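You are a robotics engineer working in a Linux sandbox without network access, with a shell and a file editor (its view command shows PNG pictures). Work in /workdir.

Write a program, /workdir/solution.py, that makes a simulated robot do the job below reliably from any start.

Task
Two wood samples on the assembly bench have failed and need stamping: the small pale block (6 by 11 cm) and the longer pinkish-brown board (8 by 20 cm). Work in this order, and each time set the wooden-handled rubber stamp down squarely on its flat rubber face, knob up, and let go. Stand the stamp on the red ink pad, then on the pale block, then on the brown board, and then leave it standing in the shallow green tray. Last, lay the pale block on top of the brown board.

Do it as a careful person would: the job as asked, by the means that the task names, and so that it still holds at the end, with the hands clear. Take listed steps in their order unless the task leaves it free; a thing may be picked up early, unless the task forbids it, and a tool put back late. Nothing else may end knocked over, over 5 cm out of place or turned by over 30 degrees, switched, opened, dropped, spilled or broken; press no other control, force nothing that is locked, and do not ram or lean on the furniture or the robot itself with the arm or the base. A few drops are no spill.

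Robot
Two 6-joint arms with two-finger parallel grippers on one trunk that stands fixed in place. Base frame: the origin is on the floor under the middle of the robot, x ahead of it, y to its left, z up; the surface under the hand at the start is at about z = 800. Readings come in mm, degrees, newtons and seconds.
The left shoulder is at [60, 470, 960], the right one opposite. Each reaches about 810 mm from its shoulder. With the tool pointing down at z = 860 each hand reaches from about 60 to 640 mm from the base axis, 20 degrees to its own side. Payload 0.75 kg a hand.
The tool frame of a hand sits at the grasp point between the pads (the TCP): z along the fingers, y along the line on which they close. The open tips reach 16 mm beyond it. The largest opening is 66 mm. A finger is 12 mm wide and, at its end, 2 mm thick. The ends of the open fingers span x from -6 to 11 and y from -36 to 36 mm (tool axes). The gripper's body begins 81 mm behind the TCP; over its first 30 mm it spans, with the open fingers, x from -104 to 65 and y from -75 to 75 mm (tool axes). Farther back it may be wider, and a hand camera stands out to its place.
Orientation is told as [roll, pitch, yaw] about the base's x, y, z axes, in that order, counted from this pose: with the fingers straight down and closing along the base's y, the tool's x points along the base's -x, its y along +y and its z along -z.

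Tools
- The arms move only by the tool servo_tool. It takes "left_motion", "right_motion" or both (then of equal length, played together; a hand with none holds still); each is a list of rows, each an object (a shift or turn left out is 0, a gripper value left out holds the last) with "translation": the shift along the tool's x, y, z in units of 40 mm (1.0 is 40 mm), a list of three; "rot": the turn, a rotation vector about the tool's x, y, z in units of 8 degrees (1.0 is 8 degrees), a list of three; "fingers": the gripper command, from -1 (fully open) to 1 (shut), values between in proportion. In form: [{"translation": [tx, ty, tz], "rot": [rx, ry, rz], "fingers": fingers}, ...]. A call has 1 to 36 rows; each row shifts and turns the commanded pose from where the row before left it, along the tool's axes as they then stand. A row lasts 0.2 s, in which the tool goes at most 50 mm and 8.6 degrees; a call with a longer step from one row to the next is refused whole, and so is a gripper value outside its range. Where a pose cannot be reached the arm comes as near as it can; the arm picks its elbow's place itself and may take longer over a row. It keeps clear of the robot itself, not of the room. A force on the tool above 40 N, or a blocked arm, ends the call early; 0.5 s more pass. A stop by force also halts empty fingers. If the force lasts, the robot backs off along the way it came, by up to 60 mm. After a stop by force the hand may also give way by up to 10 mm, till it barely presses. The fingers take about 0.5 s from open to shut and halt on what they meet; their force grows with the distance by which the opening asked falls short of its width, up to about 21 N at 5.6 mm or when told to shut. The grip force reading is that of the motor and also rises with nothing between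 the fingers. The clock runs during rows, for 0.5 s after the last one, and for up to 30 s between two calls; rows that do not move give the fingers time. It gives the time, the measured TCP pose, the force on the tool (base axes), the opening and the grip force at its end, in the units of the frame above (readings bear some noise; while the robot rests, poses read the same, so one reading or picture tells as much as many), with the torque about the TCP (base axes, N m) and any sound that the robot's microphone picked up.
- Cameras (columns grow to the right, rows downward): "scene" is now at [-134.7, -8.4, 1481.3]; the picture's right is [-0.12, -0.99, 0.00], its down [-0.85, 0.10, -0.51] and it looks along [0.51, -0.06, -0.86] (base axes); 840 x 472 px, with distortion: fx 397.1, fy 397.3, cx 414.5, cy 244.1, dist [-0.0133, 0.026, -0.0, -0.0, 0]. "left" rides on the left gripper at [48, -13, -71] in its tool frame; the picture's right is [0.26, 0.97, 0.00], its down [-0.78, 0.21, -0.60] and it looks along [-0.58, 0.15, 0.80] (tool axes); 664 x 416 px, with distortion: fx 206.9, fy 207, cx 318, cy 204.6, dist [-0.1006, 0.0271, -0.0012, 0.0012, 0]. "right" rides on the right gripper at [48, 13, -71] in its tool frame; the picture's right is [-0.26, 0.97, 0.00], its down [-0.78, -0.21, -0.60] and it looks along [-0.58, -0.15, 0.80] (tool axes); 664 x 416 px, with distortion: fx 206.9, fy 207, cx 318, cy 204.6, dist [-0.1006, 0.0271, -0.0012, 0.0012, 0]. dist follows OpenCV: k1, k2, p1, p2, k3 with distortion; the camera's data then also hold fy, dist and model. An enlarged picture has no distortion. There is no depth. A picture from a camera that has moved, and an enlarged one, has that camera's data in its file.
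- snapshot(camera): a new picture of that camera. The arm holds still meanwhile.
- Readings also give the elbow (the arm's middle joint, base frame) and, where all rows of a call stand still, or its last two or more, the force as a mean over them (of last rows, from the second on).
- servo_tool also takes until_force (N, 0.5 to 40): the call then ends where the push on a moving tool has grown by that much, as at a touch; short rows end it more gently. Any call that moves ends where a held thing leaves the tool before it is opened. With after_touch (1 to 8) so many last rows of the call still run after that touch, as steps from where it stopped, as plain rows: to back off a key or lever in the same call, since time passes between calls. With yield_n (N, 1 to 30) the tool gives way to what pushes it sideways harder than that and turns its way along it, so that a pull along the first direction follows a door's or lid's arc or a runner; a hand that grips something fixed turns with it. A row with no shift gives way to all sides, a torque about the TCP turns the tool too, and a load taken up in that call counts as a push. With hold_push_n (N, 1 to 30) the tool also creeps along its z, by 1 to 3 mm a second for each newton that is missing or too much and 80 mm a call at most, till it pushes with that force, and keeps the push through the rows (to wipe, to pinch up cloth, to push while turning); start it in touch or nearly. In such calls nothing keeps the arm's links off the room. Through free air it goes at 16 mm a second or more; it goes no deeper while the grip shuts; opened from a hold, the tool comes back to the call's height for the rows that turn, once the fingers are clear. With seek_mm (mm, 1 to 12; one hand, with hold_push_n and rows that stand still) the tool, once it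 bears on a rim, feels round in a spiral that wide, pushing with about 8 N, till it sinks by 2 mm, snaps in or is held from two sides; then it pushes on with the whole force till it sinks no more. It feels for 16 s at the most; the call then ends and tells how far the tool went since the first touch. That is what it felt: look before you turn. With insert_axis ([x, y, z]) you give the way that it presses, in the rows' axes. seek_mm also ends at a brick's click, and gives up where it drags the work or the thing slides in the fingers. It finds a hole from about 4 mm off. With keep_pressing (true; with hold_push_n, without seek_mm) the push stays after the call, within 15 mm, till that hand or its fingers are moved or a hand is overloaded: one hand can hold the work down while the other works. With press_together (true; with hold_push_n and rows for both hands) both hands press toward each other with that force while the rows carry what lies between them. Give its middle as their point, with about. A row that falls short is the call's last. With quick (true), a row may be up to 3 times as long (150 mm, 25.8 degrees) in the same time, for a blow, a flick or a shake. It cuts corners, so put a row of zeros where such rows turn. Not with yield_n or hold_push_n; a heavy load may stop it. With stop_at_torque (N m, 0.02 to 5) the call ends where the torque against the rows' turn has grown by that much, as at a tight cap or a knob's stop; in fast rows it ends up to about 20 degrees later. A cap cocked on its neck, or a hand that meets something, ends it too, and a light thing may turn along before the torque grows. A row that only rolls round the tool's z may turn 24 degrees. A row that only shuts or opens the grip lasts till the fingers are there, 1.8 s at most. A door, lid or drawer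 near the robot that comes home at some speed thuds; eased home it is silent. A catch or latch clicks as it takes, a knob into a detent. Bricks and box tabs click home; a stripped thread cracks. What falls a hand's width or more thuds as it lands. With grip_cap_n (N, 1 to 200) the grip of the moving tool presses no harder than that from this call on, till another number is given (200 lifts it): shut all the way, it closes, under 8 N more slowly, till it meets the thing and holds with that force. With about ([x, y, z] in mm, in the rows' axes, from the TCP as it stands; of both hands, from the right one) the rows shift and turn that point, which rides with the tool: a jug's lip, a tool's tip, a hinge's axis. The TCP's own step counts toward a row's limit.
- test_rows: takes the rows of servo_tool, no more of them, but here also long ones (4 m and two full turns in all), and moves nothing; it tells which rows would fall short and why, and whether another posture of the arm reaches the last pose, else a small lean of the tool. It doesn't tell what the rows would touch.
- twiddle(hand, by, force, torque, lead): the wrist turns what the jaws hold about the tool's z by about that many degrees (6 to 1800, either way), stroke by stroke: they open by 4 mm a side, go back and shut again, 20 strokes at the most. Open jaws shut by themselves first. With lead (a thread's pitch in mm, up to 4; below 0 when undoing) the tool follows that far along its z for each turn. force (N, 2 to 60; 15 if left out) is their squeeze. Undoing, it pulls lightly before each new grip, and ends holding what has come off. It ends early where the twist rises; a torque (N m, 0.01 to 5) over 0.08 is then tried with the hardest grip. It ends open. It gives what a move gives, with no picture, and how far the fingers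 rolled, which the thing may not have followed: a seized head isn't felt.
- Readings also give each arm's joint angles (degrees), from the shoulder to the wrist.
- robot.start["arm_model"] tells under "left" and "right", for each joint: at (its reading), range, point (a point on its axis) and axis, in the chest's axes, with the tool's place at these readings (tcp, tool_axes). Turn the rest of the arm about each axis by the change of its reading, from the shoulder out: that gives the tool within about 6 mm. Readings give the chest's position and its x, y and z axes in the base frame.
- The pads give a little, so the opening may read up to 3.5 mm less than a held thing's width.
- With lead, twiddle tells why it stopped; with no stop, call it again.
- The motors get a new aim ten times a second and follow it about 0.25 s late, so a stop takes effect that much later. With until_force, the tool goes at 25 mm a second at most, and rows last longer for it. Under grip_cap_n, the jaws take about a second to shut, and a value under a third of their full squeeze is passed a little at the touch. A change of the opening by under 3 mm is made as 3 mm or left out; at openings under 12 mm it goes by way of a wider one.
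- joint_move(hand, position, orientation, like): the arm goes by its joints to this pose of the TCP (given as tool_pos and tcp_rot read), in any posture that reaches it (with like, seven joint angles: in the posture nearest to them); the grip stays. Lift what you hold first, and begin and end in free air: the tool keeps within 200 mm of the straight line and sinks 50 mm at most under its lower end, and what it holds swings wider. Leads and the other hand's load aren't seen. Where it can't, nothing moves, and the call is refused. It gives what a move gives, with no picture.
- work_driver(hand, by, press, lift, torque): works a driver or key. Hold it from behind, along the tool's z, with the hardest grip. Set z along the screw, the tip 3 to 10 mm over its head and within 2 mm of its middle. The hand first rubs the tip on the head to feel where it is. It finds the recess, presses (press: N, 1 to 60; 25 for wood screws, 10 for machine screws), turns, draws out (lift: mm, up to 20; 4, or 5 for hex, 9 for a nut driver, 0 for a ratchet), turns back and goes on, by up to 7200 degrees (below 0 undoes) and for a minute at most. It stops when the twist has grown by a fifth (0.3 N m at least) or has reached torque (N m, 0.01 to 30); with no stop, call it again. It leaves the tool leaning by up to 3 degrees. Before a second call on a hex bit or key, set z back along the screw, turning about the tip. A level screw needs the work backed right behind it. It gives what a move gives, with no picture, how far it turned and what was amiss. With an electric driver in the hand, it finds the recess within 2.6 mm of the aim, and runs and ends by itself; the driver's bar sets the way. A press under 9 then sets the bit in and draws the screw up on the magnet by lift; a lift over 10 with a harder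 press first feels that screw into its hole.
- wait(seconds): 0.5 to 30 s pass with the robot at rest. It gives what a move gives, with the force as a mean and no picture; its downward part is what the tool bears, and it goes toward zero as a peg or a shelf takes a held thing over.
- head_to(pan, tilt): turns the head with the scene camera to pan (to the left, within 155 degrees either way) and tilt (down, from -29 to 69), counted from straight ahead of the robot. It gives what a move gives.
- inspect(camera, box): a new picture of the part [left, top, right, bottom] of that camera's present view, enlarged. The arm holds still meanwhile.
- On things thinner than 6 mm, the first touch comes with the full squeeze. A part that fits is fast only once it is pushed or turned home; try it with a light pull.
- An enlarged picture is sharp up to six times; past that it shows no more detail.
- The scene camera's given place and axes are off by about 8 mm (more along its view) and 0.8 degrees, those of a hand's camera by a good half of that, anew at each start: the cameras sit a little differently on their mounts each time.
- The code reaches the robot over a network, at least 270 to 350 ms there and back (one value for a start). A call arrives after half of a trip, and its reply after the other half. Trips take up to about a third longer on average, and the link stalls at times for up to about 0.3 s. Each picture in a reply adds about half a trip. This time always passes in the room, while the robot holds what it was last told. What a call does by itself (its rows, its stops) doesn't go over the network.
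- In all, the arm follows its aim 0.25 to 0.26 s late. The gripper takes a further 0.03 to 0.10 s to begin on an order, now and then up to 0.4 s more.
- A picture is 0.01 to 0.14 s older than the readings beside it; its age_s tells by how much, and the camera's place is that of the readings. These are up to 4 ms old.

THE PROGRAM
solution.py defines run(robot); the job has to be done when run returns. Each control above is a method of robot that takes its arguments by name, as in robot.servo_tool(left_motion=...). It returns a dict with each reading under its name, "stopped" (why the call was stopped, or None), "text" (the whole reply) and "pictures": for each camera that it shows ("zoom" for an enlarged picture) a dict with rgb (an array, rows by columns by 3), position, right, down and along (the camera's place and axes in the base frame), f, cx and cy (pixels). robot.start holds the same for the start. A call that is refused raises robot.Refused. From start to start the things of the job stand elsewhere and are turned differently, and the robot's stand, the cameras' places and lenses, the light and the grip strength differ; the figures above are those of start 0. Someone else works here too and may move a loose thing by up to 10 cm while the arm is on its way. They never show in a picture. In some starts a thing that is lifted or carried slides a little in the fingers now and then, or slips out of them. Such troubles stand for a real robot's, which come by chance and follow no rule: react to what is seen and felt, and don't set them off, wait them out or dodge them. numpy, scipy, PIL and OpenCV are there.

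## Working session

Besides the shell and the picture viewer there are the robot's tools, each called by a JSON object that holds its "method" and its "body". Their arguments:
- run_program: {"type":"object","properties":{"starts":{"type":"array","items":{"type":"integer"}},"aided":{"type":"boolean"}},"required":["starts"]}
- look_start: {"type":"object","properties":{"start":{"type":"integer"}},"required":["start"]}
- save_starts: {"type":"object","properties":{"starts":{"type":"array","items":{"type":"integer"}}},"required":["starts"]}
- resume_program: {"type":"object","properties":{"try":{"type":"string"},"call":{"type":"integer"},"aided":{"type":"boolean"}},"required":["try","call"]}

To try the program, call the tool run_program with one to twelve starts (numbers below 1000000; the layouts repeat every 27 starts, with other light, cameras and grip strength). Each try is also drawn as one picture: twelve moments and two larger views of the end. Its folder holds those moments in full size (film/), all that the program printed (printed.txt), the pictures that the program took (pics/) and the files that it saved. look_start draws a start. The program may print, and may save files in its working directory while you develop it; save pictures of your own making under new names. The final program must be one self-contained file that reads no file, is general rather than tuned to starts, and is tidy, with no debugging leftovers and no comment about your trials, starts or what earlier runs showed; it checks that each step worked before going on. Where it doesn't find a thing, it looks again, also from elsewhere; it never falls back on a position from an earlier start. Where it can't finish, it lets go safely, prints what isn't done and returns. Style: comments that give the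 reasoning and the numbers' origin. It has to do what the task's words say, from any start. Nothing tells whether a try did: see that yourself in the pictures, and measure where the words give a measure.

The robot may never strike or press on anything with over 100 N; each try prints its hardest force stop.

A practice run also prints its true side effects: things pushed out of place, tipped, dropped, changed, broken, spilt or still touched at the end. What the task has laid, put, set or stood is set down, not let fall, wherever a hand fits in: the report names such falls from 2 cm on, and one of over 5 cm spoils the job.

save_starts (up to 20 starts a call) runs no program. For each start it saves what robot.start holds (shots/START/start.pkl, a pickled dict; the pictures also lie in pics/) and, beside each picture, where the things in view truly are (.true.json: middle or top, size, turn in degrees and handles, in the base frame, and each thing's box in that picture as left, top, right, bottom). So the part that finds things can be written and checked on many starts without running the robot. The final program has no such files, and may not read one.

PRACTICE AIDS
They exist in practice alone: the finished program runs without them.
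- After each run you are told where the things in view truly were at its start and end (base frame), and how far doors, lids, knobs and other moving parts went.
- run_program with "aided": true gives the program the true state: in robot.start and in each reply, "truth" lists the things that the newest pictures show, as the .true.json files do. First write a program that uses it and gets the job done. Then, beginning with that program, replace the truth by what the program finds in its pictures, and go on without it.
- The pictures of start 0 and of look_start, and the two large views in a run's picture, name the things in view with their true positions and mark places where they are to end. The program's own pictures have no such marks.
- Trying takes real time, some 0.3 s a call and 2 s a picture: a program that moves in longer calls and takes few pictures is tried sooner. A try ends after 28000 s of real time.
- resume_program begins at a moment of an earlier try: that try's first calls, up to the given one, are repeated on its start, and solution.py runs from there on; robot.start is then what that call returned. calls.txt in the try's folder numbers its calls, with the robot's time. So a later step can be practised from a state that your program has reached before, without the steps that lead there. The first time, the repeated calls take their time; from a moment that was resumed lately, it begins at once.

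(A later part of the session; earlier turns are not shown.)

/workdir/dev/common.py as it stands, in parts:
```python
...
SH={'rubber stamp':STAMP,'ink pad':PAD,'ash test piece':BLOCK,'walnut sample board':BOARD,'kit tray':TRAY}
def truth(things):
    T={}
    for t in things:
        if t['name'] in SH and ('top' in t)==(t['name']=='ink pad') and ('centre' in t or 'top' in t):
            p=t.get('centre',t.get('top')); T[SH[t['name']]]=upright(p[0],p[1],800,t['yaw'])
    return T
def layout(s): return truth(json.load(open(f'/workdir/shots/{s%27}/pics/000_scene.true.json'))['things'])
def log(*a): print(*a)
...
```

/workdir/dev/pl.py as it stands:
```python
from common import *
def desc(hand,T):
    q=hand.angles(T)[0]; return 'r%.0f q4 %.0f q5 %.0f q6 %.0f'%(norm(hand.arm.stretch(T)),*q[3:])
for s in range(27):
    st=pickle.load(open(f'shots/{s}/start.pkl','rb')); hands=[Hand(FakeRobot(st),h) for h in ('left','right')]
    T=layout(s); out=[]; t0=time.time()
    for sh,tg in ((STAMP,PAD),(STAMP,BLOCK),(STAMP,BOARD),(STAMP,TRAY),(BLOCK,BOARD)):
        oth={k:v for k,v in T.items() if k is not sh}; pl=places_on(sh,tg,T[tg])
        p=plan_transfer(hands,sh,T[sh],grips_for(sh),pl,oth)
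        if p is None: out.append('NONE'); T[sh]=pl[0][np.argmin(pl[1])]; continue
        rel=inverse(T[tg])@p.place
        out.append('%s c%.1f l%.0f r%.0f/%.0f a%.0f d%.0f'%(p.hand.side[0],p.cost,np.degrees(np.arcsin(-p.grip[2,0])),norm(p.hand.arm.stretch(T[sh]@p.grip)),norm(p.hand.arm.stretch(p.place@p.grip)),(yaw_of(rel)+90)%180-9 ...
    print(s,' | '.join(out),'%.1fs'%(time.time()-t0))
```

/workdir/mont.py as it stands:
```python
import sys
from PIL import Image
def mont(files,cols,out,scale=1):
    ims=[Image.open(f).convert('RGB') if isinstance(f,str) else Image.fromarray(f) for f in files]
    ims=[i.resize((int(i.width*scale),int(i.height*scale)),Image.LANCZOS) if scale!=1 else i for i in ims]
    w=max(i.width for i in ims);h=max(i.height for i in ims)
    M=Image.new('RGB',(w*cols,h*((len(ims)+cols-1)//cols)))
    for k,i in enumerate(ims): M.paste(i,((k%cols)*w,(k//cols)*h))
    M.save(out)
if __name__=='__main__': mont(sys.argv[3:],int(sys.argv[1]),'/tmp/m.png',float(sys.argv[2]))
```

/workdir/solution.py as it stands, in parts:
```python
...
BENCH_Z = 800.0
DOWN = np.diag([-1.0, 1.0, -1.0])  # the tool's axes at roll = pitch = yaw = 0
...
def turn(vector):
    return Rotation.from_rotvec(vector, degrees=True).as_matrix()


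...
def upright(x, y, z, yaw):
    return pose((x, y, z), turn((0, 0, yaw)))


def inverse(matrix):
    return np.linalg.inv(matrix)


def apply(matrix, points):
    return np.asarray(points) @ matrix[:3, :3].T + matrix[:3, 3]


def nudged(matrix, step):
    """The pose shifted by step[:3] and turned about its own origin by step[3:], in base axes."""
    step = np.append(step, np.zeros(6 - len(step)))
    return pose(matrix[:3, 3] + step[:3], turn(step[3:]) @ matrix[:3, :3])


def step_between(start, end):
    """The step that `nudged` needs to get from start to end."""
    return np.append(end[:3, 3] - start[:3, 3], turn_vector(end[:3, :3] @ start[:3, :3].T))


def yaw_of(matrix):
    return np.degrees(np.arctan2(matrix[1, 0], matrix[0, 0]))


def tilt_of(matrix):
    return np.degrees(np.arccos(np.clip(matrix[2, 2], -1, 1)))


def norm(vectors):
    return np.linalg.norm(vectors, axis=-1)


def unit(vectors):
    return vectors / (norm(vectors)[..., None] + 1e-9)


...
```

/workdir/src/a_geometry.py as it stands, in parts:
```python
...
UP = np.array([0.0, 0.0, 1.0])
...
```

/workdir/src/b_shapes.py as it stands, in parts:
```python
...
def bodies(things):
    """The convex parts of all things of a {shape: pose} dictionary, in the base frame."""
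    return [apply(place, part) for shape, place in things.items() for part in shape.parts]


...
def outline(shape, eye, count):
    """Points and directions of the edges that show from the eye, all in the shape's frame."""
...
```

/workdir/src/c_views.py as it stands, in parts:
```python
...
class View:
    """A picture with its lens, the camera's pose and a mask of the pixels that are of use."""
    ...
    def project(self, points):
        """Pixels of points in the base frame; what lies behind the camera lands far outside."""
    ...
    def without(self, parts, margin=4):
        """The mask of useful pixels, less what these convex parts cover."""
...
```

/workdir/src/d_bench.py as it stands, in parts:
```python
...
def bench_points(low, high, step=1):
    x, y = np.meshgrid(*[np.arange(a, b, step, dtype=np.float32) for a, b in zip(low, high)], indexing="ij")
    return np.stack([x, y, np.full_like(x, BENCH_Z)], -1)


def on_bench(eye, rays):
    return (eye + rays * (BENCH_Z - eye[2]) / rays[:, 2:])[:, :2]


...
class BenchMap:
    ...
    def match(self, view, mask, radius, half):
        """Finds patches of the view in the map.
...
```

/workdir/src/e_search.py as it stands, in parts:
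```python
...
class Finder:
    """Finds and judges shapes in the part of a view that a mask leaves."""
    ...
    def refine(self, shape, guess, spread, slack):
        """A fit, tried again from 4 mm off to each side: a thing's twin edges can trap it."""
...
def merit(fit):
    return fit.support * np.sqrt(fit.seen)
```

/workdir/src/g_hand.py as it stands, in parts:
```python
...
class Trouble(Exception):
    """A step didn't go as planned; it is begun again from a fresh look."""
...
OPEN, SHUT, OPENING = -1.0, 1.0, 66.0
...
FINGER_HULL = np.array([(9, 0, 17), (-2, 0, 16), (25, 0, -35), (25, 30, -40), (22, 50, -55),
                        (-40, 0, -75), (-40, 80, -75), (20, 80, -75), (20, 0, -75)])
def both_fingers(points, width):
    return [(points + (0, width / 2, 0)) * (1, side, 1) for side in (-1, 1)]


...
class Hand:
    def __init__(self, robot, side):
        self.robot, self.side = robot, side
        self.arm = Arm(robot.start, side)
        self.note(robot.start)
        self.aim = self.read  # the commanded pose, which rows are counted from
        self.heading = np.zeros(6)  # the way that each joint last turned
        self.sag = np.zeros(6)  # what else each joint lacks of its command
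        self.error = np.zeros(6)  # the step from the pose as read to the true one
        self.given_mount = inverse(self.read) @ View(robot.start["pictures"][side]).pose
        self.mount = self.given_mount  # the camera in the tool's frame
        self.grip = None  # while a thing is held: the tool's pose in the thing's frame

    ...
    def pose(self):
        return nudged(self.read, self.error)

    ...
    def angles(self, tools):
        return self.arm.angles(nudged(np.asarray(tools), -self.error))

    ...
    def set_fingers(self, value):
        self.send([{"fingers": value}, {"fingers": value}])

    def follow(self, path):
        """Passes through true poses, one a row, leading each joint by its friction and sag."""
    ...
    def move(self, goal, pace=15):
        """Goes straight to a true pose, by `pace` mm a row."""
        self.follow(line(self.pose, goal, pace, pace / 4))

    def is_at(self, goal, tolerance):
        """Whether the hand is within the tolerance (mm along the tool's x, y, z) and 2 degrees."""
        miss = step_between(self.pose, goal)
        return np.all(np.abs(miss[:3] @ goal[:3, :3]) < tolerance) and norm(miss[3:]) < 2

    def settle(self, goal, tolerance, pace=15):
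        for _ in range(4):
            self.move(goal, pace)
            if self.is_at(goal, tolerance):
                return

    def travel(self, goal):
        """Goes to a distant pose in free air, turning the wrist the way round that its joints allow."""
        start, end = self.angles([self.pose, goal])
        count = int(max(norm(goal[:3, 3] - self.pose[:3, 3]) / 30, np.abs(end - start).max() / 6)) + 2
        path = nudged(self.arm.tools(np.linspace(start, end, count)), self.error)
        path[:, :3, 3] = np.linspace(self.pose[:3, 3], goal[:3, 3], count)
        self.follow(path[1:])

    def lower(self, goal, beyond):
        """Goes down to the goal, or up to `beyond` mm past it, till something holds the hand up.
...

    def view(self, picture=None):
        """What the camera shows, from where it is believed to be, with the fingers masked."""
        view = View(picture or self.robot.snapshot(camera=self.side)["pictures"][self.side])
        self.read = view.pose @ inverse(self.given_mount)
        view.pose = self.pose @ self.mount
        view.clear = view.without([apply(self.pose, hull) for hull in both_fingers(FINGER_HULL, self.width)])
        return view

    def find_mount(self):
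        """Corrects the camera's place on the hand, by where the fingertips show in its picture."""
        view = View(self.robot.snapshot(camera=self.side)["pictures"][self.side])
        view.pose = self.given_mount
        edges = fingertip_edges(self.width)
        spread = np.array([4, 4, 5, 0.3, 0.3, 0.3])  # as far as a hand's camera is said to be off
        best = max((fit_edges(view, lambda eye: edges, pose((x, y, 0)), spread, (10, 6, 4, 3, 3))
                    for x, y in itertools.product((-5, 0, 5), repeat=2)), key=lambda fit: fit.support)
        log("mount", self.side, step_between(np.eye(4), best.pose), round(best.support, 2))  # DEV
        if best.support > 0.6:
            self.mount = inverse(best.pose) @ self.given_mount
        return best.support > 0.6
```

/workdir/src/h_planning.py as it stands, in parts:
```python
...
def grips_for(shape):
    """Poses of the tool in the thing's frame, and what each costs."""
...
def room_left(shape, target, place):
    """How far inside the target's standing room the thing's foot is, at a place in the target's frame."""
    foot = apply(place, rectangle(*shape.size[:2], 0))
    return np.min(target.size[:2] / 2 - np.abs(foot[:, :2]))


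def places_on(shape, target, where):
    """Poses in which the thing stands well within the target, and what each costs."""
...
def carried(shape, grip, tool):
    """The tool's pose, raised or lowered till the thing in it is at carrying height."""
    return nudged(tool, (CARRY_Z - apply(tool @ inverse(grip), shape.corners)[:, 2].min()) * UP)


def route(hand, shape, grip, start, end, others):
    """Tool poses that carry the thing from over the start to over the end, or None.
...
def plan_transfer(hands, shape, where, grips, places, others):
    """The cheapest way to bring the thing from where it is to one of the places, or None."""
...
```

```bash
cd /workdir && python3 - <<'E'
p='dev/common.py'; s=open(p).read()
s=s.replace("('top' in t)==(t['name']=='ink pad') and ","('top' in t or t['name']!='ink pad') and ")
s=s.replace("def layout(s): return truth(json.load(open(f'/workdir/shots/{s%27}/pics/000_scene.true.json'))['things'])","def layout(s): return truth([t for k in (s%27,s%27+27) for f in glob.glob(f'/workdir/shots/{k}/pics/*.true.json') for t in json.load(open(f))['things']])")
open(p,'w').write(s)
p='dev/pl.py'; s=open(p).read()
s=s.replace("T=layout(s); out=[]; t0=time.time()","T=layout(s); out=[]; t0=time.time()\n    if len(T)<5: print(s,'missing',[str(k) for k in SH.values() if k not in T]); continue")
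open(p,'w').write(s)
E
python3 dev/pl.py | tail -n +8
```

```text
7 l c0.0 l25 r451/505 a0 d-0 | l c0.0 l25 r503/247 a0 d-0 | l c0.0 l25 r296/371 a0 d0 | l c2.6 l43 r495/556 a0 d0 | l c1.5 l10 r246/391 a0 d0 1.1s
8 l c3.1 l43 r526/557 a0 d0 | l c2.9 l43 r557/435 a0 d0 | l c0.0 l25 r467/494 a0 d0 | r c0.0 l25 r472/520 a0 d0 | l c1.6 l10 r359/503 a0 d0 1.0s
9 l c0.2 l35 r484/517 a0 d0 | l c0.7 l35 r526/190 a0 d-0 | l c0.0 l25 r279/416 a0 d0 | l c4.5 l50 r362/559 a0 d-0 | l c1.5 l10 r271/452 a0 d0 1.0s
10 l c1.8 l43 r514/545 a0 d0 | l c1.7 l43 r545/459 a0 d0 | l c0.0 l25 r375/435 a0 d0 | r c1.6 l43 r507/541 a0 d0 | l c1.8 l-0 r368/503 a0 d0 0.9s
11 l c0.0 l25 r458/503 a0 d0 | l c0.0 l25 r510/308 a0 d0 | l c0.0 l25 r310/411 a0 d0 | l c3.6 l43 r469/560 a0 d0 | l c1.8 l-0 r259/419 a0 d0 1.2s
12 l c3.8 l43 r501/563 a0 d0 | l c3.6 l43 r563/480 a0 d0 | l c2.6 l43 r480/554 a0 d-0 | r c0.0 l25 r394/480 a0 d0 | r c16.6 l40 r573/392 a0 d-0 0.8s
13 l c1.3 l43 r456/537 a0 d0 | l c1.2 l43 r537/352 a0 d0 | l c0.0 l25 r369/485 a0 d0 | r c2.7 l43 r454/557 a0 d0 | l c1.7 l10 r328/528 a0 d0 0.8s
14 l c0.5 l35 r516/531 a0 d0 | l c1.3 l35 r544/384 a0 d0 | l c1.0 l35 r384/538 a0 d0 | r c0.0 l25 r419/510 a0 d0 | r c11.1 l30 r575/406 a0 d0 0.9s
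15 l c1.3 l35 r442/544 a0 d0 | l c1.2 l43 r539/514 a0 d0 | l c0.0 l25 r392/492 a0 d0 | r c0.0 l25 r454/499 a0 d0 | l c1.6 l10 r403/520 a0 d0 1.1s
16 l c0.0 l25 r425/510 a0 d0 | l c0.0 l25 r506/404 a0 d0 | l c0.0 l25 r381/386 a0 d-0 | l c1.0 l35 r437/538 a0 d-0 | l c1.5 l10 r361/374 a0 d-0 1.1s
17 l c3.4 l43 r342/551 a0 d0 | l c1.2 l43 r538/451 a0 d0 | l c0.0 l25 r400/428 a0 d0 | r c0.4 l35 r525/500 a0 d0 | l c1.5 l10 r351/506 a0 d0 1.1s
18 l c0.0 l25 r457/489 a0 d0 | l c0.0 l25 r502/383 a0 d-0 | l c0.0 l25 r383/435 a0 d-0 | l c1.2 l35 r483/543 a0 d0 | l c1.7 l10 r299/398 a0 d-0 1.2s
19 r c2.5 l43 r500/544 a0 d-0 | r c4.5 l50 r532/545 a0 d0 | l c1.6 l43 r494/533 a0 d0 | r c0.0 l25 r471/481 a0 d0 | l c27.0 l40 r396/584 a0 d-30 0.7s
20 r c0.2 l35 r510/521 a0 d0 | r c1.7 l43 r541/521 a0 d0 | r c0.7 l35 r532/397 a0 d0 | r c0.0 l25 r514/470 a0 d0 | r c4.1 l30 r537/375 a0 d0 0.9s
21 l c0.3 l35 r512/523 a0 d-0 | l c0.3 l35 r523/401 a0 d0 | l c0.0 l25 r393/459 a0 d0 | l c0.5 l35 r447/530 a0 d0 | l c1.8 l-0 r326/475 a0 d0 1.1s
22 l c0.4 l35 r506/530 a0 d-0 | l c0.4 l35 r530/463 a0 d0 | l c0.0 l25 r446/363 a0 d0 | l c1.3 l43 r520/538 a0 d0 | l c1.5 l10 r409/375 a0 d0 1.1s
23 l c8.5 l50 r337/565 a12 d-10 | l c4.7 l43 r572/362 a0 d-0 | l c0.0 l25 r326/363 a0 d-0 | r c1.1 l43 r533/496 a0 d0 | l c1.8 l-0 r272/416 a0 d-0 1.0s
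24 r c4.1 l50 r494/555 a0 d0 | r c3.8 l43 r562/503 a0 d0 | r c0.2 l35 r523/434 a0 d0 | r c0.0 l25 r409/453 a0 d-0 | l c13.5 l30 r433/575 a0 d30 0.9s
25 l c2.5 l43 r485/554 a0 d0 | l c2.4 l43 r554/460 a0 d0 | l c0.0 l25 r493/485 a0 d0 | r c0.0 l25 r513/499 a0 d-0 | l c1.9 l20 r415/525 a0 d0 0.9s
26 l c0.9 l35 r431/534 a0 d0 | l c0.9 l35 r534/388 a0 d-0 | l c0.3 l25 r404/525 a0 d0 | r c0.0 l25 r496/476 a0 d0 | l c3.9 l30 r410/543 a0 d0 0.7s
```

```bash
cd /workdir && cat > src/i_bench.py <<'E'


# ---------------------------------------------------------------------------
# What stands where on the bench
# ---------------------------------------------------------------------------

# How far a pose may differ from a guess: (x, y, z) in mm, then turns about them in degrees.
FLAT = np.array([10, 10, 0.01, 0.01, 0.01, 8])
NEARLY_FLAT = np.array([10, 10, 3, 0.7, 0.7, 8])
ANY_HEIGHT = np.array([15, 15, 15, 1, 1, 8])
ANY_WAY = np.array([8, 8, 8, 15, 15, 15])
FOUND = 0.6  # the merit of true fits is above this, that of chance ones below


def lying(shape, tipped):
    """The thing's pose when it is tipped over like this, with its middle over the origin."""
    tipped = pose(axes=turn(tipped))
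    corners = apply(tipped, shape.corners)
    return nudged(tipped, -np.append(corners.mean(0)[:2], corners[:, 2].min()))


# A fallen stamp lies on its knob and on a long or a short side of its foot.
FALLEN_STAMP = [lying(STAMP, (89, 0, 0)), lying(STAMP, (0, 108, 0))]


class Bench:
    def __init__(self, robot):
        self.robot = robot
        self.things = {}  # shape: pose
        self.map = None
        self.correction = np.zeros(6)  # the step from the scene camera's given pose to its true one

    def others(self, *shapes):
        return {shape: place for shape, place in self.things.items() if shape not in shapes}

    def overview(self):
        """Six enlarged pictures from the scene camera, joined into one of the whole work area."""
        lens = self.robot.start["pictures"]["scene"]
        focal, size = 1500.0, (2460, 920)
        joined = np.zeros((*size[::-1], 3), np.uint8)
        for middle in itertools.product((-0.54, 0, 0.54), (-0.15, 0.15)):
            box = (middle + np.outer((-1, 1), (0.28, 0.157))) * lens["f"] + (lens["cx"], lens["cy"])
            tile = self.robot.inspect(camera="scene", box=box.ravel().round().tolist())["pictures"]["zoom"]
            scale = focal / tile["f"]
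            mapping = [[scale, 0, size[0] / 2 - scale * tile["cx"]], [0, scale, size[1] / 2 - scale * tile["cy"]]]
            cv2.warpAffine(tile["rgb"], np.array(mapping), size, joined, borderMode=cv2.BORDER_TRANSPARENT)
        view = View(dict(tile, rgb=joined, f=focal, cx=size[0] / 2, cy=size[1] / 2))
        view.pose = nudged(view.pose, self.correction)
        return view

    def spots(self, shape, near=None, radius=0):
        """Points 4 mm apart where the thing might rest: on the bench, or on what it can be put on."""
        spots = np.float64(bench_points(*WORK_AREA, 4).reshape(-1, 3))
        if near is not None:
            spots = spots[norm(spots[:, :2] - near[:2, 3]) < radius]
        for other, place in self.others(shape, STAMP).items():
            if shape is STAMP or shape is BLOCK:
                inside = np.all(np.abs(apply(inverse(place), spots)[:, :2]) < other.size[:2] / 2, axis=1)
                spots[inside, 2] = np.maximum(spots[inside, 2], place[2, 3] + other.size[2])
        return spots

    def search(self, finder, shape, spread, near=None, radius=0):
        spots = self.spots(shape, near, radius)
        fits = [finder.search(shape, spots, np.eye(4), spread)]
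        if shape is STAMP and merit(fits[0]) < 0.8:
            fits += [finder.search(shape, spots, rest, ANY_WAY) for rest in FALLEN_STAMP]
        return max(fits, key=merit)

    def find_things(self, view, spread, radius):
        """Finds each thing near where it last was, or else anywhere; returns those that are missing."""
        finder, last, self.things = Finder(view, view.clear), self.things, {}
        for shape in (TRAY, PAD, BOARD, BLOCK, STAMP):
            fit = self.search(finder, shape, spread, last.get(shape), radius)
            if merit(fit) < 0.8 and shape in last:
                fit = max(fit, self.search(finder, shape, spread), key=merit)
            log("survey", shape, show(fit.pose), round(merit(fit), 2))  # DEV
            if merit(fit) > FOUND:
                self.things[shape] = fit.pose
        self.map = BenchMap(view, view.without(bodies(self.things), 6))

    def locate(self, view, hidden=()):
        """Corrects a hand's view by the bench's grain; returns the mask of the bare bench, or None."""
        # The things' masks fit only once the camera's pose is about right, so it takes two goes.
        for _ in range(2):
            before, mask = view.pose, view.without(bodies(self.things) + list(hidden))
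            if not self.map.locate(view, mask):
                return None
            if np.all(np.abs(step_between(before, view.pose)) < (3, 3, 3, 1, 1, 1)):
                break
        return mask

    def level(self, view, hand_views):
        """Corrects the scene camera's tilt and height, which are given about 1 degree and 1 cm off.

        A tilt skews the map, so that no pose of a hand's camera can match it; the height follows
        from how large the two wood samples look.
        """
        matches = [(other.pose, *self.map.match(other, mask, 5, 16))
                   for other in hand_views if (mask := self.locate(other)) is not None]

        def misses(values):
            gaps = [values[:2] / 0.8]
            for (camera, rays, mapped, weights), step in zip(matches, values[2:].reshape(-1, 6)):
                camera = nudged(camera, step)
                gap = (on_bench(camera[:3, 3], rays @ camera[:3, :3].T)
                       - on_bench(view.eye, (mapped - view.eye) @ turn((*values[:2], 0)).T))
                gaps.append(np.einsum("nij,nj->ni", weights, gap).ravel())
            return np.concatenate(gaps)

        tilt = least_squares(misses, np.zeros(2 + 6 * len(matches)), loss="cauchy").x[:2]
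        given, view.pose = view.pose, nudged(view.pose, (0, 0, 0, *tilt, 0))
        finder, heights = Finder(view, view.clear), []
        for shape in {BOARD, BLOCK} & set(self.things):
            guess = upright(*apply(view.pose @ inverse(given), self.things[shape][:3, 3]), yaw_of(self.things[shape]))
            heights.append(finder.fit(shape, guess, ANY_HEIGHT * (1, 1, 1, 0, 0, 1), 3).pose[2, 3] - BENCH_Z)
        view.pose = nudged(view.pose, -np.mean(heights or 0) * UP)
        self.correction = step_between(given, view.pose)
        log("level", len(matches), self.correction, heights)  # DEV

    def room_on(self, shape, target):
        """How far inside the target's rim the thing stands; below 0 if it doesn't stand flat on it."""
        place = inverse(self.things[target]) @ self.things[shape]
        if tilt_of(place) > 5 or abs(place[2, 3] - target.size[2]) > 8:
            return -np.inf
        return room_left(shape, target, place)
E
cat > src/j_job.py <<'E'


# ---------------------------------------------------------------------------
# The job
# ---------------------------------------------------------------------------

STEPS = [(STAMP, PAD), (STAMP, BLOCK), (STAMP, BOARD), (STAMP, TRAY), (BLOCK, BOARD)]
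TRAVEL_Z = BENCH_Z + 160  # the open fingers pass 35 mm over the stamp where it stands on the board


class Job:
    def __init__(self, robot):
        self.robot = robot
        self.hands = [Hand(robot, side) for side in ("left", "right")]
        self.bench = Bench(robot)
        self.busy = set(self.hands)  # the hands that are over the bench

    # --- Getting about ---

    def overhead(self, hand, tool):
        """A pose at travelling height over the given one, drawn toward the shoulder if it is far out."""
        tool = nudged(tool, max(0, TRAVEL_Z - tool[2, 3]) * UP)
        stretch = hand.arm.stretch(nudged(tool, -hand.error))
        excess = norm(stretch[:2]) - np.sqrt(570 ** 2 - stretch[2] ** 2)
        return nudged(tool, -max(0, excess) * unit(stretch[:2]))

    def rise(self, hand):
        if hand.pose[2, 3] < TRAVEL_Z - 15:
            hand.move(self.overhead(hand, hand.pose), 25)

    def park(self, hands):
        """Takes these hands to where they neither hide the bench nor are in the other's way."""
        for hand in [hand for hand in hands if hand in self.busy]:
            self.rise(hand)
            hand.travel(pose(hand.arm.shoulder + (160, 0, 120), DOWN))
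            self.busy.remove(hand)

    # --- Looking ---

    def prepare(self):
        self.robot.head_to(pan=3, tilt=51)  # has the whole work area in the overview
        self.park(self.hands)
        for hand in self.hands:
            hand.find_mount()
        view = self.bench.overview()
        self.bench.find_things(view, ANY_HEIGHT, 0)
        first_views = [hand.view(self.robot.start["pictures"][hand.side], True) for hand in self.hands]
        self.bench.level(view, first_views)
        self.bench.find_things(view, FLAT, 45)
        for hand in self.hands:
            self.look(hand, self.robot.start["pictures"][hand.side])

    def survey(self):
        self.park(self.hands)
        self.bench.find_things(self.bench.overview(), FLAT, 30)

    def look(self, hand, picture=None):
        """A picture from the hand's camera, by which the hand's true pose is corrected as well."""
        view = hand.view(picture)
        tool = view.pose @ inverse(hand.mount)
        read = nudged(tool, -hand.error)
        held = bodies({hand.held: tool @ inverse(hand.grip)}) if hand.held else []
        open_view, view.clear = view.clear, view.without(held, 8)
        ok = self.bench.locate(view) is not None
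        hand.error = step_between(read, view.pose @ inverse(hand.mount))
        view.clear = open_view
        log("  look", hand.side, ok, "error", hand.error, "q", hand.arm.angles(read)[0])  # DEV
        return view

    def sight(self, view, shape):
        """Finds a resting thing in a hand's view, where it was or up to 10 cm and a bit from there."""
        bench, guess = self.bench, self.bench.things[shape]
        # Lower things hide nothing of a higher one; the stamp is the highest.
        nearer = {other: place for other, place in bench.others(shape).items()
                  if place[2, 3] + other.size[2] > guess[2, 3] + shape.size[2] and shape is not STAMP}
        finder = Finder(view, view.without(bodies(nearer)))
        spread = NEARLY_FLAT if tilt_of(guess) < 5 else ANY_WAY
        fit = finder.refine(shape, guess, spread, 5)
        log("  sight", shape, step_between(guess, fit.pose), f"{fit.support:.2f} {fit.seen:.2f}")  # DEV
        if fit.support < 0.75:
            fit = max(fit, bench.search(finder, shape, NEARLY_FLAT, guess, 125), key=merit)
            log("  searched", shape, step_between(guess, fit.pose), f"{fit.support:.2f} {fit.seen:.2f}")  # DEV
        dump(view, {**bench.things, shape: fit.pose})  # DEV
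        if fit.support < FOUND or fit.seen < 0.3:
            raise Trouble(f"the {shape} isn't to be seen where it was")
        # Half a turn makes no difference to look at, but would to a grip that is already chosen.
        bench.things[shape] = min(fit.pose, fit.pose @ upright(0, 0, 0, 180),
                                  key=lambda place: norm(step_between(guess, place)[3:]))
        step = step_between(guess, bench.things[shape])
        return norm(step[:3]) > 15 or norm(step[3:]) > 8

    def sight_held(self, view, hand):
        """Measures how the thing sits in the fingers, where it may have slid or swung."""
        shape, guess = hand.held, hand.pose @ inverse(hand.grip)
        finder, closing = Finder(view, view.clear), hand.pose[:3, 1]
        fit = finder.fit(shape, guess, ANY_WAY / 2, 4)
        if fit.support < 0.75:
            slid = [nudged(hand.pose, np.append(-drop * UP, angle * closing)) @ inverse(hand.grip)
                    for drop in (0, 6, 12) for angle in (-24, -12, 0, 12, 24)]
            fit = max([fit] + [finder.fit(shape, other, ANY_WAY / 2, 5) for other in slid], key=merit)
        log("  held", shape, step_between(guess, fit.pose), f"{fit.support:.2f} {fit.seen:.2f}", hand.width)  # DEV
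        if fit.support < 0.5:
            dump(view, {**self.bench.things, shape: fit.pose})  # DEV
            raise Trouble(f"the {shape} isn't to be seen in the fingers")
        self.bench.things[shape], hand.grip = fit.pose, inverse(fit.pose) @ hand.pose

    # --- Taking and setting down ---

    def fetch(self, plan, shape):
        """Takes hold of the thing. False, with the hand still clear of it, if it has been moved."""
        hand, things = plan.hand, self.bench.things
        self.park([other for other in self.hands if other is not hand])
        self.busy.add(hand)
        near = things[shape] @ plan.grip @ pose((0, 0, -BACK_OFF))
        if not hand.is_at(near, 15):
            self.rise(hand)
            hand.travel(self.overhead(hand, near))
            hand.move(near, 20)
        if self.sight(self.look(hand), shape):
            return False
        # An off-centre grip would tip the stamp, and the block leaves the fingers 3 mm on each side.
        # So the hand lines up round the knob, or with its tips 6 mm over the block.
        tolerance, above = (2.5, 1.0, 2.5), 0 if shape is STAMP else 21
        for _ in range(4):
            hand.settle(nudged(things[shape] @ plan.grip, above * UP), tolerance, 12)
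            if self.sight(self.look(hand), shape):
                hand.move(hand.pose @ pose((0, 0, -BACK_OFF)))
                return False
            log("  grasp miss", step_between(hand.pose, nudged(things[shape] @ plan.grip, above * UP))[:3] @ hand.pose[:3, :3])  # DEV
            if hand.is_at(nudged(things[shape] @ plan.grip, above * UP), np.multiply(tolerance, 1.3)):
                break
        if above and hand.lower(things[shape] @ plan.grip, 0) > 4:
            raise Trouble(f"a finger came down on the {shape}")
        hand.set_fingers(SHUT)
        log("  width", hand.width)  # DEV
        hand.held, hand.grip = shape, inverse(things[shape]) @ hand.pose
        self.check_hold(hand)
        hand.settle(carried(shape, hand.grip, hand.pose), (4, 4, 4), 10)
        self.check_hold(hand)
        return True

    def check_hold(self, hand):
        # The knob is 32 mm wide and the block 60; the pads give by up to 3.5 mm.
        low, high = (24, 34) if hand.held is STAMP else (55, 62)
        if not low < hand.width < high:
            shape, hand.held = hand.held, None
            raise Trouble(f"the {shape} isn't in the fingers")

    def deliver(self, hand, place, target):
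        """Carries the held thing to a place on the target and lets go of it there."""
        shape, bench = hand.held, self.bench
        for _ in range(4):
            path = route(hand, shape, hand.grip, hand.pose, place @ hand.grip, bench.others(shape))
            if path is None:
                raise Trouble(f"there is no way to carry the {shape} to the {target}")
            hand.follow(path)
            self.check_hold(hand)
            moved = False
            for gap in (None, 9):
                if gap:
                    hand.settle(nudged(place @ hand.grip, gap * UP), (2.5, 2.5, 2.5), 8)
                view = self.look(hand)
                self.sight_held(view, hand)
                before = bench.things[target]
                moved = self.sight(view, target)
                place = bench.things[target] @ inverse(before) @ place
                place = upright(*place[:3, 3], yaw_of(place))
                if moved:
                    break
            if not moved:
                break
            plan = plan_transfer([hand], shape, bench.things[shape], (hand.grip[None], np.zeros(1)),
                                 places_on(shape, target, bench.things[target]), bench.others(shape))
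            if plan is None:
                raise Trouble(f"the {target} has been moved out of this grip's reach")
            place = plan.place
            hand.move(carried(shape, hand.grip, hand.pose), 10)
        else:
            raise Trouble(f"the {target} keeps moving")
        log("  place miss", step_between(hand.pose, place @ hand.grip))  # DEV
        if hand.lower(place @ hand.grip, 6) > 6:
            raise Trouble(f"the {shape} met something over the {target}")
        self.check_hold(hand)
        bench.things[shape] = upright(*(hand.pose @ inverse(hand.grip))[:2, 3], place[2, 3], yaw_of(place))
        self.let_go(hand)

    def let_go(self, hand):
        hand.set_fingers(OPEN)
        hand.held = None
        hand.move(hand.pose @ pose((0, 0, -BACK_OFF)), 10)

    def transfer(self, shape, target):
        bench = self.bench
        for _ in range(4):
            plan = plan_transfer(self.hands, shape, bench.things[shape], grips_for(shape),
                                 places_on(shape, target, bench.things[target]), bench.others(shape))
            if plan is None:
                raise Trouble(f"no hand can bring the {shape} to the {target}")
            log("plan", shape, target, plan.hand.side, f"{plan.cost:.1f}", show(bench.things[shape] @ plan.grip), show(plan.place @ plan.grip))  # DEV
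            if self.fetch(plan, shape):
                break
        else:
            raise Trouble(f"the {shape} keeps moving")
        self.deliver(plan.hand, plan.place, target)
        view = self.look(plan.hand)
        self.sight(view, shape)
        self.sight(view, target)
        log("  room", bench.room_on(shape, target))  # DEV
        if bench.room_on(shape, target) < 0:
            raise Trouble(f"the {shape} doesn't stand squarely on the {target}")


def run(robot):
    robot = Logged(robot)  # DEV
    job = Job(robot)
    job.prepare()
    for shape, target in STEPS:
        job.transfer(shape, target)
    job.survey()
    log("final", job.bench.room_on(STAMP, TRAY), job.bench.room_on(BLOCK, BOARD))  # DEV
E
python3 - <<'E'
p='/workdir/src/g_hand.py'; s=open(p).read()
s=s.replace("self.grip = None  # while a thing is held: the tool's pose in the thing's frame","self.held, self.grip = None, None  # the thing in the fingers, and the tool's pose in its frame")
a=s.index("    def view(self"); b=s.index("    def find_mount")
s=s[:a]+'''    def view(self, picture=None):
        """What the camera shows, from where it is believed to be, with the fingers masked."""
        view = View(picture or self.robot.snapshot(camera=self.side)["pictures"][self.side])
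        read = view.pose @ inverse(self.given_mount)
        if picture is None:
            self.read = read
        tool = nudged(read, self.error)
        view.pose = tool @ self.mount
        view.clear = view.without([apply(tool, hull) for hull in both_fingers(FINGER_HULL, self.width)])
        return view

'''+s[b:]
open(p,'w').write(s)
p='/workdir/src/j_job.py'; s=open(p).read()
s=s.replace('hand.side], True) for','hand.side]) for'); open(p,'w').write(s)
E
cat > dev/devtail.py <<'E'


import pickle, time
np.set_printoptions(precision=1, suppress=True, linewidth=200)
def log(*a): print(*a, flush=True)
def show(P):
    return "(%.1f %.1f %.1f yaw %.1f tilt %.1f)" % (*P[:3, 3], yaw_of(P), tilt_of(P))
DUMPS = [0]
def dump(view, things):
    im = cv2.resize(view.rgb, None, fx=1.5, fy=1.5, interpolation=cv2.INTER_CUBIC)
    m = cv2.resize(view.clear, im.shape[1::-1], interpolation=cv2.INTER_NEAREST)
    cv2.drawContours(im, cv2.findContours(m, cv2.RETR_LIST, cv2.CHAIN_APPROX_NONE)[0], -1, (0, 255, 0), 1)
    for shape, P in things.items():
        pts, _ = outline(shape, apply(inverse(P), view.eye), 100)
        for u in view.project(apply(P, pts)):
            if np.all(np.abs(u) < 3000): cv2.circle(im, tuple(np.int32((u + .5) * 1.5)), 1, (0, 60, 255), -1)
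    DUMPS[0] += 1
    cv2.putText(im, str(DUMPS[0]), (10, 600), 0, 1.2, (255, 255, 0), 2)
    cv2.imwrite("d%02d.jpg" % DUMPS[0], im[..., ::-1]); log("  dump", DUMPS[0])
class Logged:
    def __init__(self, robot):
        self.robot, self.start = robot, robot.start
        self.Refused = getattr(robot, "Refused", Exception)
        self.file = None if hasattr(robot, "replay") else open("log.pkl", "wb")
        self.save("start", {}, robot.start)
    def save(self, *a):
        if self.file: pickle.dump(a, self.file); self.file.flush()
    def __getattr__(self, name):
        def call(**k):
            r = getattr(self.robot, name)(**k); self.save(name, k, r)
            for side in ("left", "right"):
                if side + "_motion" in k and norm(np.array(r[side + "_ft_force"])) > 25: log("   FORCE", r[side + "_ft_force"])
            return r
        return call
E
cat > build.sh <<'E'
#!/bin/bash
# build.sh dev|final
cd /workdir
if [ "$1" = final ]; then cat src/*.py | grep -v '# DEV$' > solution.py; else cat src/*.py dev/devtail.py > solution.py; fi
python3 -m py_compile solution.py && wc -l solution.py
E
chmod +x build.sh
cat > dev/replay.py <<'E'
import sys,pickle,os,runpy
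def load(d):
    out=[]
    with open(f'/workdir/runs/{d}/log.pkl','rb') as f:
        while True:
            try: out.append(pickle.load(f))
            except EOFError: return out
class Replay:
    replay=True
    class Refused(Exception): pass
    def __init__(s,L): s.L=L; s.start=L[0][2]; s.i=0
    def __getattr__(s,name):
        def call(**k):
            s.i+=1
            if s.i>=len(s.L) or s.L[s.i][0]!=name: print('REPLAY ENDS at',s.i,name); sys.exit()
            return s.L[s.i][2]
        return call
if __name__=='__main__':
    L=load(sys.argv[1]); os.makedirs('/tmp/rp',exist_ok=True); os.chdir('/tmp/rp')
    runpy.run_path('/workdir/solution.py')['run'](Replay(L))
E
./build.sh dev
```

```text
1245 solution.py
```

{"method": "run_program", "body": {"starts": [6], "aided": true}}

```text
start 6: the program crashed; ended at 58 s after 19 calls; force stops 0; side effects: none; picture: runs/009_start6/film.png
truly, at the start (base frame, mm): rubber stamp middle [365.0, 141.0, 839.0], turned -15.0 degrees; ink pad top [565.0, 196.0, 814.0], turned -143.0 degrees; ash test piece middle [318.0, 276.0, 809.0], turned 71.0 degrees; walnut sample board middle [350.0, 47.0, 815.0], turned 0.0 degrees; kit tray top [404.0, -121.0, 804.0], turned -140.0 degrees; kit tray middle [404.0, -121.0, 815.0], turned -140.0 degrees; carpenter pencil middle [475.0, 577.0, 803.0], turned -92.0 degrees; ink pad middle [587.0, 167.0, 808.0], turned -143.0 degrees; moisture meter middle [570.0, 599.0, 814.0], turned 0.0 degrees; palm sander run button middle [738.0, 90.0, 900.0], slid to -0.0 (shut 0.0, open 5.0); bits drawer middle [390.0, 625.0, 668.0], slid to 0.0 (shut 0.0, open 312.0); beech dowel middle [670.0, 610.0, 805.0], turned -80.0 degrees; cordless driver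 trigger middle [797.0, 260.0, 948.0], slid to -0.0 (shut 0.0, open 5.0)
truly, at the end (base frame, mm): rubber stamp middle [365.0, 141.0, 839.0], turned -15.0 degrees; ink pad top [565.0, 196.0, 814.0], turned -143.0 degrees; ash test piece middle [318.0, 276.0, 809.0], turned 71.0 degrees; walnut sample board middle [350.0, 47.0, 815.0], turned 0.0 degrees; kit tray top [404.0, -121.0, 804.0], turned -140.0 degrees; abrasives drawer middle [390.0, 95.0, 668.0], slid to 0.0 (shut 0.0, open 312.0); ink pad middle [587.0, 167.0, 808.0], turned -143.0 degrees; kit tray middle [404.0, -121.0, 815.0], turned -140.0 degrees; palm sander run button middle [738.0, 90.0, 900.0], slid to -0.0 (shut 0.0, open 5.0); stool leg middle [500.0, -470.0, 814.0], turned -90.0 degrees; sander battery middle [780.0, 90.0, 934.0], turned -90.0 degrees; stool leg middle [550.0, -470.0, 814.0], turned -90.0 degrees; palm sander pad middle [780.0, 90.0, 806.0], turned to 0.0 degrees (shut 0.0, open 360.0); palm sander middle [807.0, 90.0, 863.0], turned -90.0 degrees
truly, parts that move: palm sander run button slides from 0 (shut) to 5 (open) mm: -0 at the start, -0 to -0 on the way, -0 at the end; bits drawer slides from 0 (shut) to 312 (open) mm: 0 at the start, 0 to 0 on the way, 0 at the end; cordless driver trigger slides from 0 (shut) to 5 (open) mm: -0 at the start, -0 to -0 on the way, -0 at the end; moisture meter power button slides from 0 (shut) to 5 (open) mm: -0 at the start, -0 to -0 on the way, -0 at the end; clamps drawer slides from 0 (shut) to 312 (open) mm: 0 at the start, 0 to 0 on the way, 0 at the end; abrasives drawer slides from 0 (shut) to 312 (open) mm: 0 at the start, 0 to 0 on the way, 0 at the end; palm sander pad turns from 0 (shut) to 360 (open) degrees: 0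 at the start, 0 to 0 on the way, 0 at the end
 -116.3 797.4 yaw 39.0 tilt 0.9) 0.89
survey ink pad (573.6 205.0 785.9 yaw 35.9 tilt 0.7) 0.71
survey brown board (344.8 51.4 800.3 yaw -0.6 tilt 1.3) 1.0
survey pale block (319.7 281.4 796.7 yaw 70.8 tilt 0.9) 0.96
survey stamp (375.8 148.5 781.6 yaw 165.0 tilt 0.5) 0.95
level 2 [ 0.   0.   5.8 -0.6 -0.   0. ] [np.float64(-5.284467742118636), np.float64(-6.3905689289535985)]
survey green tray (401.1 -124.4 800.0 yaw 39.3 tilt 0.0) 0.8
survey ink pad (565.3 191.3 800.0 yaw 36.2 tilt 0.0) 0.8
survey brown board (348.9 44.8 800.0 yaw 179.4 tilt 0.0) 0.87
survey pale block (319.8 274.5 800.0 yaw 70.7 tilt 0.0) 0.98
survey stamp (365.6 138.9 800.0 yaw 166.1 tilt 0.0) 0.87
  look left True error [ 3.7 -2.7  0.7  1.  -1.8 -4.6] q [ 17.5  -5.1 103.6  -0.1  82.   17.5]
  look right True error [-3.6  2.1  1.   1.5  0.2 -0. ] q [56.  36.1 50.1  0.1 94.5 55.7]
plan stamp ink pad left 0.0 (365.8 139.9 863.9 yaw -103.9 tilt 155.0) (565.9 190.5 877.9 yaw 126.2 tilt 155.0)
   move left 12 miss [-4.4 -2.8  4.6 -1.2 -0.   0.1] head [ 1.  1. -1. -1. -0.  1.] sag [-0.3 -0.4  0.1  0.4 -0.1 -0.2]
   move left 11 miss [-0.9 -1.4  2.8 -0.4 -0.2  0.1] head [ 1.  1. -1. -1.  1.  1.] sag [-0.1 -0.6 -0.2  0.6  0.1  0. ]
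   move left 2 miss [-0.6  0.6  0.1 -0.2 -0.2 -0.3] head [ 1.  1.  1.  1. -1.  1.] sag [-0.  -1.   0.5  0.4 -0.5  0. ]
  look left True error [-1.6 -7.8 -0.2 -0.8 -0.  -4.6] q [ 56.2  37.2  65.1 -14.7  96.6 137.6]
  sight stamp [ 0.3  3.3 -3.3 -0.2  0.  -1.4] 0.97 1.00
  dump 1
   move left 6 miss [ 0.3 -1.1  1.1  0.  -0.  -0.3] head [-1.   0.5  1.  -1.  -1.   1. ] sag [ 0.  -1.   0.2  0.4 -0.3 -0.2]
  look left True error [-1.3 -8.9  0.1 -0.7  0.1 -5.1] q [ 54.   36.5  78.4 -18.2  83.8 138.5]
  sight stamp [-0.2 -2.   2.9  0.1 -0.2 -0. ] 0.39 1.00
  searched stamp [  9.8  74.3  27.9 -98.6  16.1  10.2] 0.66 1.00
  dump 2
   move left 5 miss [ 0.9  0.3  4.  -0.1 -0.3  0.2] head [ 1.   0.2 -1.   1.   1.  -1. ] sag [-0.  -1.3 -0.1  0.2  0.  -0.2]
Traceback (most recent call last):
  File "solution.py", line 1209, in run
    job.transfer(shape, target)
    ~~~~~~~~~~~~^^^^^^^^^^^^^^^
  File "solution.py", line 1189, in transfer
    raise Trouble(f"no hand can bring the {shape} to the {target}")
<run_path>.Trouble: no hand can bring the stamp to the ink pad
```

```bash
cd /workdir && wc -l src/* && sed -i 's/^def log(\*a): print(\*a, flush=True)/LOG = open("log.txt", "w")\ndef log(*a): print(*a, file=LOG, flush=True)/' dev/devtail.py && head -12 runs/009_start6/printed.txt; python3 mont.py 2 0.9 runs/009_start6/d01.jpg runs/009_start6/d02.jpg
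```

```text
   76 src/a_geometry.py
   98 src/b_shapes.py
  117 src/c_views.py
  115 src/d_bench.py
  105 src/e_search.py
   66 src/f_kinematics.py
  158 src/g_hand.py
  131 src/h_planning.py
  125 src/i_bench.py
  220 src/j_job.py
 1211 total
   move left 7 miss [ 2.1  3.2 -1.9  0.4  0.4  0.1] head [-1. -1.  1.  1.  1. -1.] sag [-0.7  0.6  0.  -0.4 -0.3 -0.6]
   move right 12 miss [ 0.2  1.6 -1.5 -0.9  0.3  0.2] head [-1.  -1.   1.  -0.5  1.  -1. ] sag [ 0.9  0.6 -0.2 -0.6  0.2  0.8]
   move right 4 miss [ 0.7  0.3 -1.2 -0.4  0.3 -0. ] head [-1.  -1.  -0.3 -1.   1.  -1. ] sag [ 1.5  0.9 -0.1 -1.   0.1  1.3]
mount left [-2.1 -0.4 -0.4 -0.1 -0.   0.2] 1.0
mount right [-0.9 -3.9  2.2 -0.1 -0.   0.2] 1.0
survey green tray (397.1 -116.3 797.4 yaw 39.0 tilt 0.9) 0.89
survey ink pad (573.6 205.0 785.9 yaw 35.9 tilt 0.7) 0.71
survey brown board (344.8 51.4 800.3 yaw -0.6 tilt 1.3) 1.0
survey pale block (319.7 281.4 796.7 yaw 70.8 tilt 0.9) 0.96
survey stamp (375.8 148.5 781.6 yaw 165.0 tilt 0.5) 0.95
level 2 [ 0.   0.   5.8 -0.6 -0.   0. ] [np.float64(-5.284467742118636), np.float64(-6.3905689289535985)]
survey green tray (401.1 -124.4 800.0 yaw 39.3 tilt 0.0) 0.8
```

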